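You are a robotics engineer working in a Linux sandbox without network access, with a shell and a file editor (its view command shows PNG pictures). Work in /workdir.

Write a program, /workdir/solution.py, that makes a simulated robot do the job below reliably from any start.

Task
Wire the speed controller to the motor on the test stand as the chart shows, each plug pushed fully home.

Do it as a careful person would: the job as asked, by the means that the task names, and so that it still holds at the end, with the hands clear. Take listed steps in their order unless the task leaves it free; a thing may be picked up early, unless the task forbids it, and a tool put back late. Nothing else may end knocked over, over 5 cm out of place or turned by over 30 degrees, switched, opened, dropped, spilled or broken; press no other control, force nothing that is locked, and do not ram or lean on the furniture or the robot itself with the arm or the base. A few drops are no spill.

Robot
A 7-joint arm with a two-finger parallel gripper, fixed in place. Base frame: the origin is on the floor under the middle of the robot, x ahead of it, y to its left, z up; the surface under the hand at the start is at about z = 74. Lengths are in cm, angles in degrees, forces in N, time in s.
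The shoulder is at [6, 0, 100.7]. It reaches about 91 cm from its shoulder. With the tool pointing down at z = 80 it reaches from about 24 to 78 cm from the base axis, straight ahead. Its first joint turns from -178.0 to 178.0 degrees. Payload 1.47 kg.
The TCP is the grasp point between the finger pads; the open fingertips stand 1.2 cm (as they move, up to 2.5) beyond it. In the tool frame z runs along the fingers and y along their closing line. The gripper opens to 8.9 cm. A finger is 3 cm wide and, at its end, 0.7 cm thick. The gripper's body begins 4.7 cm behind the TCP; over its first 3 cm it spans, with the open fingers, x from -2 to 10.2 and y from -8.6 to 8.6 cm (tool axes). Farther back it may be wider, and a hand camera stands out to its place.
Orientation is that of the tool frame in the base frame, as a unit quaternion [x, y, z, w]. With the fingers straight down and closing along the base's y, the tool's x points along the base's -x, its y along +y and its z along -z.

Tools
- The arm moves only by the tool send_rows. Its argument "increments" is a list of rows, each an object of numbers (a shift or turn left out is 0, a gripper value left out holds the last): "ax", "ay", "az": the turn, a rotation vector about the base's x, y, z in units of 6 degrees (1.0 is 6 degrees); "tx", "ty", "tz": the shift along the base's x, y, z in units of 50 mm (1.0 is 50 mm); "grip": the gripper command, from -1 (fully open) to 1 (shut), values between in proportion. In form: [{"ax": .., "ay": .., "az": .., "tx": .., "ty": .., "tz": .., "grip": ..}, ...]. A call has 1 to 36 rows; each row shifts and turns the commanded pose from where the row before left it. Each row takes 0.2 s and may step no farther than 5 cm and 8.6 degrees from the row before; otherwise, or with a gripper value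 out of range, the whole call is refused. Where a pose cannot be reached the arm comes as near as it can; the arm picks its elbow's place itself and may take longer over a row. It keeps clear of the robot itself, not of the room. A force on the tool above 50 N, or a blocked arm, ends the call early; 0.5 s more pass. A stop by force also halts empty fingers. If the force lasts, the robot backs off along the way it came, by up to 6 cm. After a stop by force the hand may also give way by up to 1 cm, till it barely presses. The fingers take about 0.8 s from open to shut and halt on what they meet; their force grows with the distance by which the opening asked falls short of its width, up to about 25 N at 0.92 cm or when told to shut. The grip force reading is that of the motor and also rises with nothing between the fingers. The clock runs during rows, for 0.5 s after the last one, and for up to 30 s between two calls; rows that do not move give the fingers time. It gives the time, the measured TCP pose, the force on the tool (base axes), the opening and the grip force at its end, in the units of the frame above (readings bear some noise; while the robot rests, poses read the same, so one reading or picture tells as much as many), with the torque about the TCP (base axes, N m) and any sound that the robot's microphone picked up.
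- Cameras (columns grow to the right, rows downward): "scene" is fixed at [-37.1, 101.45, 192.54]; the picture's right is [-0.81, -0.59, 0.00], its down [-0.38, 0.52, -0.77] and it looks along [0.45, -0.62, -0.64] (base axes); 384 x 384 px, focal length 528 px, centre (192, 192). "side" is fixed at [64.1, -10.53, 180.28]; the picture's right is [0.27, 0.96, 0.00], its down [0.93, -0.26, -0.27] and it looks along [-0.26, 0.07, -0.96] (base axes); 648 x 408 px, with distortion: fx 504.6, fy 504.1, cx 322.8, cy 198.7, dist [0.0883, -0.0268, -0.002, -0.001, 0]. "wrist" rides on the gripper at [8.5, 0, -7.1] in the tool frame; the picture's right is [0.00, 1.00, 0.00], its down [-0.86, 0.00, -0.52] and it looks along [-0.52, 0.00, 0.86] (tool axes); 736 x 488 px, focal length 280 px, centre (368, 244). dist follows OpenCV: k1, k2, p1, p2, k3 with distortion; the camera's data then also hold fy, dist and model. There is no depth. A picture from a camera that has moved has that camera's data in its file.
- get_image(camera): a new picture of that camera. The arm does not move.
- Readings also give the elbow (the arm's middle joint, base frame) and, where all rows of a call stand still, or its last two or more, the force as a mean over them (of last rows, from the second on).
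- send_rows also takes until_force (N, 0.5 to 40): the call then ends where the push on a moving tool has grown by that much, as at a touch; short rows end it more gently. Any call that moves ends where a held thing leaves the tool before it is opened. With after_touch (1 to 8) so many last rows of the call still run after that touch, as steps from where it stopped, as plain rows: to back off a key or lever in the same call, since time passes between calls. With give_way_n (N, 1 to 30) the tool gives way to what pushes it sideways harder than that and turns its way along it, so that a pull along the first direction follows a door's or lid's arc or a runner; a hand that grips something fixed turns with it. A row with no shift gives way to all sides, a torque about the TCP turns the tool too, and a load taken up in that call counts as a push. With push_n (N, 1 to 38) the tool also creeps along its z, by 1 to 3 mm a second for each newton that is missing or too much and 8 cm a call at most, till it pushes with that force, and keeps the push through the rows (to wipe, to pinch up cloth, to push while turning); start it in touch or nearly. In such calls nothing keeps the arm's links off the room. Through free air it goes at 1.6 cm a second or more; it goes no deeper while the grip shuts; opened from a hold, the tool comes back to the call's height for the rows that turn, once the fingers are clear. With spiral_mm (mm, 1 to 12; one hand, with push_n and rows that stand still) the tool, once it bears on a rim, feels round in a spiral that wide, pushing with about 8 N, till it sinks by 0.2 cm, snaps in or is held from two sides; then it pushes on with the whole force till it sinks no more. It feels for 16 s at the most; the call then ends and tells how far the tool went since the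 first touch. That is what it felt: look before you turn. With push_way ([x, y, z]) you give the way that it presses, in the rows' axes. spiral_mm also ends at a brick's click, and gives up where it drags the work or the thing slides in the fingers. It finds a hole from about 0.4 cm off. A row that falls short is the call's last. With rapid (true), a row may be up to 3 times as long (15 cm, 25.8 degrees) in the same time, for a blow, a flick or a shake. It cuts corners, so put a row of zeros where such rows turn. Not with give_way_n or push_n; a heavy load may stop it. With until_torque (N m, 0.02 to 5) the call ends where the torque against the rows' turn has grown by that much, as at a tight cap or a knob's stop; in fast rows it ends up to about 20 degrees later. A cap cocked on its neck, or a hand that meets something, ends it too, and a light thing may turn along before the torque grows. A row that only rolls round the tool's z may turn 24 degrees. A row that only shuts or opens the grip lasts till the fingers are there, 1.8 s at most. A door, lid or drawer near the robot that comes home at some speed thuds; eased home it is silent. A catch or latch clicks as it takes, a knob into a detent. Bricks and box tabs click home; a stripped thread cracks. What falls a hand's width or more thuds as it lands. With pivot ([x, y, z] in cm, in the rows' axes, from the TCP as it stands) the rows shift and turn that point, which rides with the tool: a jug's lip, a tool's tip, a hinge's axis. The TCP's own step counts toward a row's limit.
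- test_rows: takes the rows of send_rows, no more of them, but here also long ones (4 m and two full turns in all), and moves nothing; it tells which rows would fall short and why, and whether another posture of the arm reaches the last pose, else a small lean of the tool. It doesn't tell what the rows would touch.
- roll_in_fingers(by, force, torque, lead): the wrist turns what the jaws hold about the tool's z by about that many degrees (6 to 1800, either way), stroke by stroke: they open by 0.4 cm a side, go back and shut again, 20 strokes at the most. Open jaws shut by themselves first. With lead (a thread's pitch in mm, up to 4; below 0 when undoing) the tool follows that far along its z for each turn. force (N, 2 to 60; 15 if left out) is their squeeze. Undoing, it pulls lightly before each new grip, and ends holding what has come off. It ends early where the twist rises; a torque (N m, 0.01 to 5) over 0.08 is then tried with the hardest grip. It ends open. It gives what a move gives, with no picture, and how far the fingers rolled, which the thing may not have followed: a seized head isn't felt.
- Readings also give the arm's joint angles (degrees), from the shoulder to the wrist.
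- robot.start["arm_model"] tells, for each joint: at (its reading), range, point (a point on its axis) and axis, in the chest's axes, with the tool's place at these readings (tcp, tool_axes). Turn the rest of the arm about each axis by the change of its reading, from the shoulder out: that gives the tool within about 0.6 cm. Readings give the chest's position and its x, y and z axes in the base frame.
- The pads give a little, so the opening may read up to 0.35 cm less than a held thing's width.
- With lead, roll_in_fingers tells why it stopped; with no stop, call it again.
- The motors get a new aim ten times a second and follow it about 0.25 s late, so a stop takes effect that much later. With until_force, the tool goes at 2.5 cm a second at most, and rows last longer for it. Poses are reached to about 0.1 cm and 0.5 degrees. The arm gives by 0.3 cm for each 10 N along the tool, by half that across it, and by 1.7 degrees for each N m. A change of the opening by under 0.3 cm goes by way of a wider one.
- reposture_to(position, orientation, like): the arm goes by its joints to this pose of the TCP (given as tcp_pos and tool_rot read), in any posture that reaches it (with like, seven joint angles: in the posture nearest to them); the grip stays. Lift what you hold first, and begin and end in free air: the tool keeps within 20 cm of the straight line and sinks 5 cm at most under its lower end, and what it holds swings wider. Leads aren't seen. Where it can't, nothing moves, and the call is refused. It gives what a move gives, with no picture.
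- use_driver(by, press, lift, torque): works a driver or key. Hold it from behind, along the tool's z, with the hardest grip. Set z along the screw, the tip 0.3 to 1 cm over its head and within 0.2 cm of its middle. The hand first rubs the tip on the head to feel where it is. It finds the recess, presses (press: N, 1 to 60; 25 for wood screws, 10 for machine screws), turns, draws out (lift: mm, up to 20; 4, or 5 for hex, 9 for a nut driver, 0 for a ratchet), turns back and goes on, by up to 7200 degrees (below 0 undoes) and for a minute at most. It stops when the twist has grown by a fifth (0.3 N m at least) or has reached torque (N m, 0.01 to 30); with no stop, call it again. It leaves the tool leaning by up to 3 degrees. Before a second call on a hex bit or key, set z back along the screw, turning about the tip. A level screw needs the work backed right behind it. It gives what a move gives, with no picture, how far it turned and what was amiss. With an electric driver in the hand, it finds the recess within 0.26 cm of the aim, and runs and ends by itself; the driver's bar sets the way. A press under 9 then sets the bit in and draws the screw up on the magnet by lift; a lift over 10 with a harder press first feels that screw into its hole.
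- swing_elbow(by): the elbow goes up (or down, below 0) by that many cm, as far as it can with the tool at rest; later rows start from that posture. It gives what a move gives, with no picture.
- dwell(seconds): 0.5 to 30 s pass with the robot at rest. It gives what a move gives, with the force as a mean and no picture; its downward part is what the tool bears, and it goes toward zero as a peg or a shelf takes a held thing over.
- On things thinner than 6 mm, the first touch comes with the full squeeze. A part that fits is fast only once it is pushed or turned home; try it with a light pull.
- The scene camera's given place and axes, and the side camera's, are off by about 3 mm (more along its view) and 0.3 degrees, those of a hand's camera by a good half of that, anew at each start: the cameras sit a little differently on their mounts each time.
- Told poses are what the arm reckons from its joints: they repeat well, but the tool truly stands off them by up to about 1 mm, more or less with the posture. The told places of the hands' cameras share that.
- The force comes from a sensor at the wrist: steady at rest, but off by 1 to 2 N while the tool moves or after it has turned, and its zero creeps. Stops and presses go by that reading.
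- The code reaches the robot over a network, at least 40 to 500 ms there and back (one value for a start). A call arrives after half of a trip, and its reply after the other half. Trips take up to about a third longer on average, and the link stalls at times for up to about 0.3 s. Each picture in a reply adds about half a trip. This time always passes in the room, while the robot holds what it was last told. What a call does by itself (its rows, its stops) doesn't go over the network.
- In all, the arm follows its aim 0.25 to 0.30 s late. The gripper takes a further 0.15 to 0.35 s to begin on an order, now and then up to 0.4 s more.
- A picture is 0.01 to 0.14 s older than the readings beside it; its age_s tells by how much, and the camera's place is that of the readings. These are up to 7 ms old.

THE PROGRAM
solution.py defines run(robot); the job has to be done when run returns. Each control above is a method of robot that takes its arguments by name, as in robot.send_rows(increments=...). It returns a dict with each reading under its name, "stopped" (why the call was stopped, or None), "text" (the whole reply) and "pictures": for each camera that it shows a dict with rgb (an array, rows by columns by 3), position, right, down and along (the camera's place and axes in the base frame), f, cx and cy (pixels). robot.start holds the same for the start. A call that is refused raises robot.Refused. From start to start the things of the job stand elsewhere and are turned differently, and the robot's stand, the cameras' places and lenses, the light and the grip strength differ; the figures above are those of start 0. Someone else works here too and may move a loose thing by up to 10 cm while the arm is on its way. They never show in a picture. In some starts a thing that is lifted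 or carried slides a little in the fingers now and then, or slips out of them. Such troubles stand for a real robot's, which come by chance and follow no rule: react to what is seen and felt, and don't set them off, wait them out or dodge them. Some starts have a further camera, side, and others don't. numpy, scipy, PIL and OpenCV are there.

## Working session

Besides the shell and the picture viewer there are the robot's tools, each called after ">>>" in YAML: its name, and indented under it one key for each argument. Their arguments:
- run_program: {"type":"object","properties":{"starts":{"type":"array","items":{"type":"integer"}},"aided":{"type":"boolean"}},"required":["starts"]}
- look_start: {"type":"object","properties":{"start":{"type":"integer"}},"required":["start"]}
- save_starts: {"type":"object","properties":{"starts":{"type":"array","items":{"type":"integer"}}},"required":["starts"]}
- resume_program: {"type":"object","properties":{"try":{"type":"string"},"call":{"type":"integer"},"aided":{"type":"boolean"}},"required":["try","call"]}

Start 0 reads:
time: 0.0
tcp_pos: [38.08, 9.83, 110.02]
tool_rot: [0.0, 1.0, 0.0, 0.0]
ft_force: [0.0, 0.0, 0.0]
wrist_torque: [0.0, 0.0, 0.0]
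width: 8.88
gripper_force: 0.0
joint angles: [84.6, -44.5, -42.7, 118.9, -28.6, 96.1, -132.1]
elbow: [7.91, -17.99, 124.3]
chest position: [-0.01, -0.01, 100.71]
chest axes: [[1.0, 0.0, 0.0], [0.0, 1.0, 0.0], [0.0, 0.0, 1.0]]
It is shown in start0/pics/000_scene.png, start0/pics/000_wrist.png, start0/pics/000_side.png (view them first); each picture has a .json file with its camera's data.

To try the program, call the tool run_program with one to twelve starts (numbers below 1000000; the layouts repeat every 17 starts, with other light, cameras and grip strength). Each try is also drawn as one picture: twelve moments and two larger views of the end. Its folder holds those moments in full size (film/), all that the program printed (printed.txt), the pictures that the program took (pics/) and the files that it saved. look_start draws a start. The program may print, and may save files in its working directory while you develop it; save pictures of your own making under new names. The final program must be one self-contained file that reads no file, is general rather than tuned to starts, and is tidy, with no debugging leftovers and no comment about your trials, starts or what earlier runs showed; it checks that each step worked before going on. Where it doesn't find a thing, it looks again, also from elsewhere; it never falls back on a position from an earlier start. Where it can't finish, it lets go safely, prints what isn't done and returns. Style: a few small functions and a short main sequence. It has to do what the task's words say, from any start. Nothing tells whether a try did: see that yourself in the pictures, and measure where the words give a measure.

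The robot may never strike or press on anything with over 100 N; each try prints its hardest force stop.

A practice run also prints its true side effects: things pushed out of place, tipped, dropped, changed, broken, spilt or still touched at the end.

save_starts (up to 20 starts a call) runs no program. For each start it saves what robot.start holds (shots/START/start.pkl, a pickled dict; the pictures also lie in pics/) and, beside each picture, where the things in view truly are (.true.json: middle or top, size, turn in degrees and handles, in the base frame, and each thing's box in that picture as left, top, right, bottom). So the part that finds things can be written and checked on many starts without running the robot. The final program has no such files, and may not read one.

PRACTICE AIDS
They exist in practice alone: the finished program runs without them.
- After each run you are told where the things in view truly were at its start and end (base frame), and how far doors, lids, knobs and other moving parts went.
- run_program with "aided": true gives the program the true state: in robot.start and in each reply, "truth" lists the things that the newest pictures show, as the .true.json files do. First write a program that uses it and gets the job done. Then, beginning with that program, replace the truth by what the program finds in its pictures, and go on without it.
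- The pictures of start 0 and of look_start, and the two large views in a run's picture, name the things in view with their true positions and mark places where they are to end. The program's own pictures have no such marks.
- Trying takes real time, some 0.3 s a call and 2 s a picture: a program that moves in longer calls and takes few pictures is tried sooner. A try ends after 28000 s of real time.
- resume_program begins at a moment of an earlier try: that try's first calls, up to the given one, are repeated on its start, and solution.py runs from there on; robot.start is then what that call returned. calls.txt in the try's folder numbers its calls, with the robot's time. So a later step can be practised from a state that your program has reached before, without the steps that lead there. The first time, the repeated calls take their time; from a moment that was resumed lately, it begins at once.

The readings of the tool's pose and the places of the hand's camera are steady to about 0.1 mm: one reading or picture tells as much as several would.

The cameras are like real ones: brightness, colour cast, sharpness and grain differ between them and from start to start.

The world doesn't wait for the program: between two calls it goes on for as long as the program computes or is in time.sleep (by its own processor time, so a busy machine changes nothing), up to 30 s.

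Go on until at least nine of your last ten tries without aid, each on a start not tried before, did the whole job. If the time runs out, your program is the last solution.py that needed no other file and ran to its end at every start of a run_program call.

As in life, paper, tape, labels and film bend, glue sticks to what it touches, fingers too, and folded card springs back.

```bash
cd /workdir; ls -laR . | head -50; cat start0/pics/*.json; nproc; free -g; python3 -V
```

```text
.:
total 16
drwxr-xr-x  4 agent agent 4096 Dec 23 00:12 .
drwxr-xr-x 22 root  root  4096 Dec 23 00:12 ..
drwxr-xr-x  2 agent agent 4096 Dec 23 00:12 pics
drwxr-xr-x  3 agent agent 4096 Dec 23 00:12 start0

./pics:
total 8
drwxr-xr-x 2 agent agent 4096 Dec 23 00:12 .
drwxr-xr-x 4 agent agent 4096 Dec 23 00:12 ..

./start0:
total 12
drwxr-xr-x 3 agent agent 4096 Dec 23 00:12 .
drwxr-xr-x 4 agent agent 4096 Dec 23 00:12 ..
drwxr-xr-x 2 agent agent 4096 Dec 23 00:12 pics

./start0/pics:
total 1032
drwxr-xr-x 2 agent agent   4096 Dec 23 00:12 .
drwxr-xr-x 3 agent agent   4096 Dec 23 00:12 ..
-rw-r--r-- 1 agent agent    198 Jan  1  1970 000_scene.json
-rw-r--r-- 1 agent agent 211792 Jan  1  1970 000_scene.png
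-rw-r--r-- 1 agent agent    271 Jan  1  1970 000_side.json
-rw-r--r-- 1 agent agent 350198 Jan  1  1970 000_side.png
-rw-r--r-- 1 agent agent    192 Jan  1  1970 000_wrist.json
-rw-r--r-- 1 agent agent 467124 Jan  1  1970 000_wrist.png
{"position": [-37.1, 101.45, 192.54], "right": [-0.8098, -0.5867, 0.0], "down": [-0.3767, 0.5199, -0.7666], "along": [0.4498, -0.6208, -0.6421], "f": 527.5, "cx": 192.0, "cy": 192.0, "age_s": 0.085}{"position": [64.1, -10.53, 180.28], "right": [0.2732, 0.962, 0.0], "down": [0.9263, -0.2631, -0.2696], "along": [-0.2593, 0.0736, -0.963], "f": 504.6, "cx": 322.8, "cy": 198.7, "fy": 504.1, "dist": [0.0883, -0.0268, -0.002, -0.001, 0], "model": "radial", "age_s": 0.078}{"position": [29.56, 9.81, 117.02], "right": [-0.0003, 1.0, -0.0006], "down": [0.855, 0.0006, 0.5187], "along": [0.5187, -0.0004, -0.855], "f": 279.5, "cx": 368.0, "cy": 244.0, "age_s": 0.033}2
               total        used        free      shared  buff/cache   available
Mem:               3           0           3           0           0           3
Swap:              0           0           0
Python 3.13.15
```

View /workdir/start0/pics/000_scene.png

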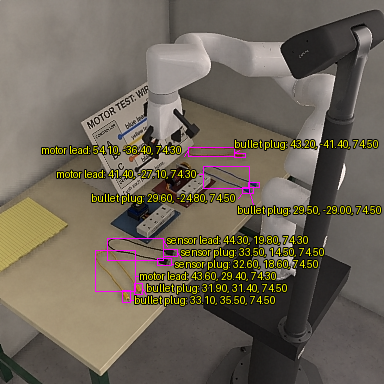

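View /workdir/start0/pics/000_wrist.png

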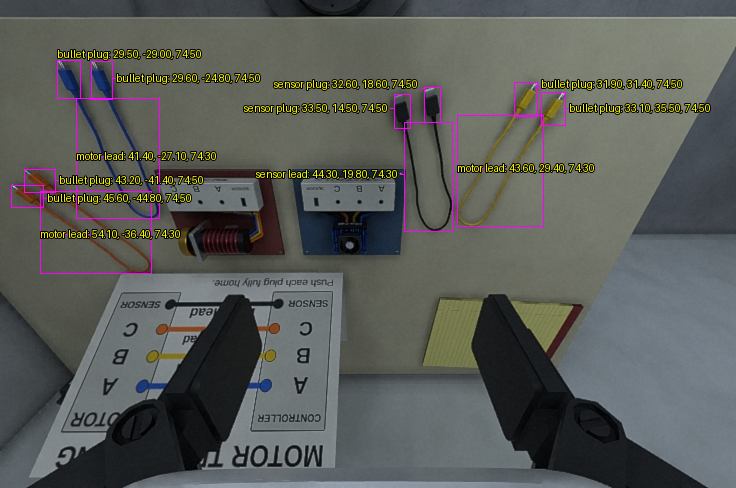

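View /workdir/start0/pics/000_side.png

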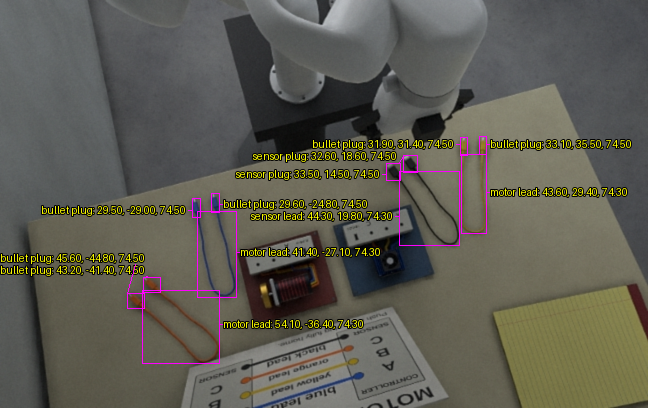

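>>> save_starts:
  starts: [0,1,2,3,4,5,6,7,8,9,10,11,12,13,14,15,16]

```text
shots/0: start.pkl, pics/000_scene.true.json, pics/000_wrist.true.json, pics/000_side.true.json
shots/1: start.pkl, pics/000_scene.true.json, pics/000_wrist.true.json, pics/000_side.true.json
shots/2: start.pkl, pics/000_scene.true.json, pics/000_wrist.true.json, pics/000_side.true.json
shots/3: start.pkl, pics/000_scene.true.json, pics/000_wrist.true.json, pics/000_side.true.json
shots/4: start.pkl, pics/000_scene.true.json, pics/000_wrist.true.json, pics/000_side.true.json
shots/5: start.pkl, pics/000_scene.true.json, pics/000_wrist.true.json, pics/000_side.true.json
shots/6: start.pkl, pics/000_scene.true.json, pics/000_wrist.true.json, pics/000_side.true.json
shots/7: start.pkl, pics/000_scene.true.json, pics/000_wrist.true.json, pics/000_side.true.json
shots/8: start.pkl, pics/000_scene.true.json, pics/000_wrist.true.json, pics/000_side.true.json
shots/9: start.pkl, pics/000_scene.true.json, pics/000_wrist.true.json, pics/000_side.true.json
shots/10: start.pkl, pics/000_scene.true.json, pics/000_wrist.true.json, pics/000_side.true.json
shots/11: start.pkl, pics/000_scene.true.json, pics/000_wrist.true.json, pics/000_side.true.json
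shots/12: start.pkl, pics/000_scene.true.json, pics/000_wrist.true.json, pics/000_side.true.json
shots/13: start.pkl, pics/000_scene.true.json, pics/000_wrist.true.json, pics/000_side.true.json
shots/14: start.pkl, pics/000_scene.true.json, pics/000_wrist.true.json, pics/000_side.true.json
shots/15: start.pkl, pics/000_scene.true.json, pics/000_wrist.true.json, pics/000_side.true.json
shots/16: start.pkl, pics/000_scene.true.json, pics/000_wrist.true.json, pics/000_side.true.json
```

```bash
cd /workdir; ls -R shots/0; cat shots/0/pics/000_wrist.true.json; echo; cat shots/0/pics/000_scene.true.json; python3 -c "
import pickle
s=pickle.load(open('shots/0/start.pkl','rb'))
for k,v in s.items():
    if k=='pictures':
        for c,p in v.items(): print(c,{a:(b if a!='rgb' else b.shape) for a,b in p.items()})
    else: print(k,v)
"; pip list 2>/dev/null
```

```text
shots/0:
pics
start.pkl

shots/0/pics:
000_scene.json
000_scene.png
000_scene.true.json
000_side.json
000_side.png
000_side.true.json
000_wrist.json
000_wrist.png
000_wrist.true.json
{"time_s": 0.0, "things": [{"name": "motor lead", "centre": [41.4, -27.1, 74.3], "corners": [[49.3, -25.3, 74.2], [32.0, -24.9, 74.5], [31.9, -29.1, 74.5], [49.3, -28.5, 74.2]], "top_z": 74.6, "box": [76, 98, 159, 218]}, {"name": "bullet plug", "centre": [29.6, -24.8, 74.5], "size": [1.1, 1.1, 3.4], "yaw": -91.0, "tilt": 90, "foot_top_z": [74.0, 75.1], "box": [91, 61, 112, 99]}, {"name": "bullet plug", "centre": [29.5, -29.0, 74.5], "size": [1.1, 1.1, 3.4], "yaw": -91.0, "tilt": 90, "foot_top_z": [74.0, 75.1], "box": [57, 60, 80, 98]}, {"name": "motor lead", "centre": [43.6, 29.4, 74.3], "corners": [[35.3, 34.6, 74.5], [34.1, 30.5, 74.5], [50.1, 25.3, 74.2], [51.4, 28.7, 74.2]], "top_z": 74.6, "box": [457, 115, 543, 226]}, {"name":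 "bullet plug", "centre": [33.1, 35.5, 74.5], "size": [1.1, 1.1, 3.4], "yaw": -112.0, "tilt": 90, "foot_top_z": [74.0, 75.1], "box": [541, 92, 565, 125]}, {"name": "bullet plug", "centre": [31.9, 31.4, 74.5], "size": [1.1, 1.1, 3.4], "yaw": -112.0, "tilt": 90, "foot_top_z": [74.0, 75.1], "box": [514, 82, 537, 116]}, {"name": "motor lead", "centre": [54.1, -36.4, 74.3], "corners": [[59.5, -30.7, 74.2], [45.2, -40.0, 74.5], [47.5, -43.5, 74.5], [61.4, -33.9, 74.2]], "top_z": 74.6, "box": [40, 191, 151, 273]}, {"name": "bullet plug", "centre": [43.2, -41.4, 74.5], "size": [1.1, 1.1, 3.4], "yaw": -55.0, "tilt": 90, "foot_top_z": [74.0, 75.1], "box": [24, 169, 55, 192]}, {"name": "bullet plug", "centre": [45.6, -44.8, 74.5], "size": [1.1, 1.1, 3.4], "yaw": -55.0, "tilt": 90, "foot_top_z": [74.0, 75.1], "box": [11, 185, 43, 207]}, {"name": "sensor lead", "centre": [44.3, 19.8, 74.3], "corners": [[51.4, 23.3, 74.2], [34.9, 19.2, 74.5], [35.7, 15.2, 74.5], [52.2, 20.6, 74.2]], "top_z": 74.5, "box": [404, 122, 452, 231]}, {"name": "sensor plug", "centre": [32.6, 18.6, 74.5], "size": [1.7, 1.0, 3.3], "yaw": -74.0, "tilt": 90, "foot_top_z": [74.0, 75.0], "box": [424, 87, 440, 122]}, {"name": "sensor plug", "centre": [33.5, 14.5, 74.5], "size": [1.7, 1.0, 3.3], "yaw": -72.0, "tilt": 90, "foot_top_z": [74.0, 75.0], "box": [394, 94, 410, 128]}]}
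{"time_s": 0.0, "things": [{"name": "motor lead", "centre": [41.4, -27.1, 74.3], "corners": [[49.3, -25.3, 74.2], [32.0, -24.9, 74.5], [31.9, -29.1, 74.5], [49.3, -28.5, 74.2]], "top_z": 74.6, "box": [203, 166, 249, 188]}, {"name": "bullet plug", "centre": [29.6, -24.8, 74.5], "size": [1.1, 1.1, 3.4], "yaw": -91.0, "tilt": 90, "foot_top_z": [74.0, 75.1], "box": [242, 187, 253, 193]}, {"name": "bullet plug", "centre": [29.5, -29.0, 74.5], "size": [1.1, 1.1, 3.4], "yaw": -91.0, "tilt": 90, "foot_top_z": [74.0, 75.1], "box": [248, 182, 259, 187]}, {"name": "motor lead", "centre": [43.6, 29.4, 74.3], "corners": [[35.3, 34.6, 74.5], [34.1, 30.5, 74.5], [50.1, 25.3, 74.2], [51.4, 28.7, 74.2]], "top_z": 74.6, "box": [95, 250, 135, 291]}, {"name": "bullet plug", "centre": [33.1, 35.5, 74.5], "size": [1.1, 1.1, 3.4], "yaw": -112.0, "tilt": 90, "foot_top_z": [74.0, 75.1], "box": [122, 290, 130, 302]}, {"name": "bullet plug", "centre": [31.9, 31.4, 74.5], "size": [1.1, 1.1, 3.4], "yaw": -112.0, "tilt": 90, "foot_top_z": [74.0, 75.1], "box": [134, 283, 142, 294]}, {"name": "motor lead", "centre": [54.1, -36.4, 74.3], "corners": [[59.5, -30.7, 74.2], [45.2, -40.0, 74.5], [47.5, -43.5, 74.5], [61.4, -33.9, 74.2]], "top_z": 74.6, "box": [188, 147, 234, 156]}, {"name": "bullet plug", "centre": [43.2, -41.4, 74.5], "size": [1.1, 1.1, 3.4], "yaw": -55.0, "tilt": 90, "foot_top_z": [74.0, 75.1], "box": [234, 153, 245, 157]}, {"name": "bullet plug", "centre": [45.6, -44.8, 74.5], "size": [1.1, 1.1, 3.4], "yaw": -55.0, "tilt": 90, "foot_top_z": [74.0, 75.1]}, {"name": "sensor lead", "centre": [44.3, 19.8, 74.3], "corners": [[51.4, 23.3, 74.2], [34.9, 19.2, 74.5], [35.7, 15.2, 74.5], [52.2, 20.6, 74.2]], "top_z": 74.5, "box": [107, 238, 163, 260]}, {"name": "sensor plug", "centre": [32.6, 18.6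, 74.5], "size": [1.7, 1.0, 3.3], "yaw": -74.0, "tilt": 90, "foot_top_z": [74.0, 75.0], "box": [157, 258, 171, 265]}, {"name": "sensor plug", "centre": [33.5, 14.5, 74.5], "size": [1.7, 1.0, 3.3], "yaw": -72.0, "tilt": 90, "foot_top_z": [74.0, 75.0], "box": [163, 249, 177, 256]}]}stopped None
text time: 0.0
tcp_pos: [38.08, 9.83, 110.02]
tool_rot: [0.0, 1.0, 0.0, 0.0]
ft_force: [0.0, 0.0, 0.0]
wrist_torque: [0.0, 0.0, 0.0]
width: 8.88
gripper_force: 0.0
joint angles: [84.6, -44.5, -42.7, 118.9, -28.6, 96.1, -132.1]
elbow: [7.91, -17.99, 124.3]
chest position: [-0.01, -0.01, 100.71]
chest axes: [[1.0, 0.0, 0.0], [0.0, 1.0, 0.0], [0.0, 0.0, 1.0]]
time 0.0
tcp_pos [38.08, 9.83, 110.02]
tool_rot [0.0, 1.0, 0.0, 0.0]
ft_force [0.0, 0.0, 0.0]
wrist_torque [0.0, 0.0, 0.0]
width 8.88
gripper_force 0.0
joint angles [84.6, -44.5, -42.7, 118.9, -28.6, 96.1, -132.1]
elbow [7.91, -17.99, 124.3]
chest position [-0.01, -0.01, 100.71]
chest axes [[1.0, 0.0, 0.0], [0.0, 1.0, 0.0], [0.0, 0.0, 1.0]]
scene {'position': array([-37.1 , 101.45, 192.54]), 'right': array([-0.8098, -0.5867,  0.    ]), 'down': array([-0.3767,  0.5199, -0.7666]), 'along': array([ 0.4498, -0.6208, -0.6421]), 'f': 527.5, 'cx': 192.0, 'cy': 192.0, 'age_s': 0.085, 'rgb': (384, 384, 3)}
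wrist {'position': array([ 29.56,   9.81, 117.02]), 'right': array([-3.e-04,  1.e+00, -6.e-04]), 'down': array([8.550e-01, 6.000e-04, 5.187e-01]), 'along': array([ 5.187e-01, -4.000e-04, -8.550e-01]), 'f': 279.5, 'cx': 368.0, 'cy': 244.0, 'age_s': 0.033, 'rgb': (488, 736, 3)}
side {'position': array([ 64.1 , -10.53, 180.28]), 'right': array([0.2732, 0.962 , 0.    ]), 'down': array([ 0.9263, -0.2631, -0.2696]), 'along': array([-0.2593,  0.0736, -0.963 ]), 'f': 504.6, 'cx': 322.8, 'cy': 198.7, 'fy': 504.1, 'dist': array([ 0.0883, -0.0268, -0.002 , -0.001 ,  0.    ]), 'model': 'radial', 'age_s': 0.078, 'rgb': (408, 648, 3)}
arm_model {'at': [84.59, -44.51, -42.74, 118.91, -28.61, 96.07, -132.12], 'range': [[-175.0, 175.0], [-116.0, 118.0], [-175.0, 175.0], [-3.0, 181.0], [-175.0, 175.0], [-95.0, 178.0], [-175.0, 175.0]], 'point': [[6.0, 0.0, 0.0], [6.0, 0.0, 0.0], [4.06, -20.45, 20.9], [7.87, -18.05, 23.6], [32.97, 4.2, 33.99], [32.97, 4.2, 33.99], [38.07, 9.84, 24.3]], 'axis': [[0.0, 0.0, 1.0], [-0.9955, 0.0944, 0.0], [-0.0662, -0.6979, 0.7132], [-0.6855, 0.5511, 0.4757], [0.6667, 0.7378, 0.106], [-0.7419, 0.6705, -0.0005], [0.0005, -0.0001, -1.0]], 'slides': [False, False, False, False, False, False, False], 'tcp': [38.08, 9.84, 9.32], 'tool_axes': [[-1.0, -0.0002, -0.0005], [-0.0002, 1.0, -0.0001], [0.0005, -0.0001, -1.0]]}
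```

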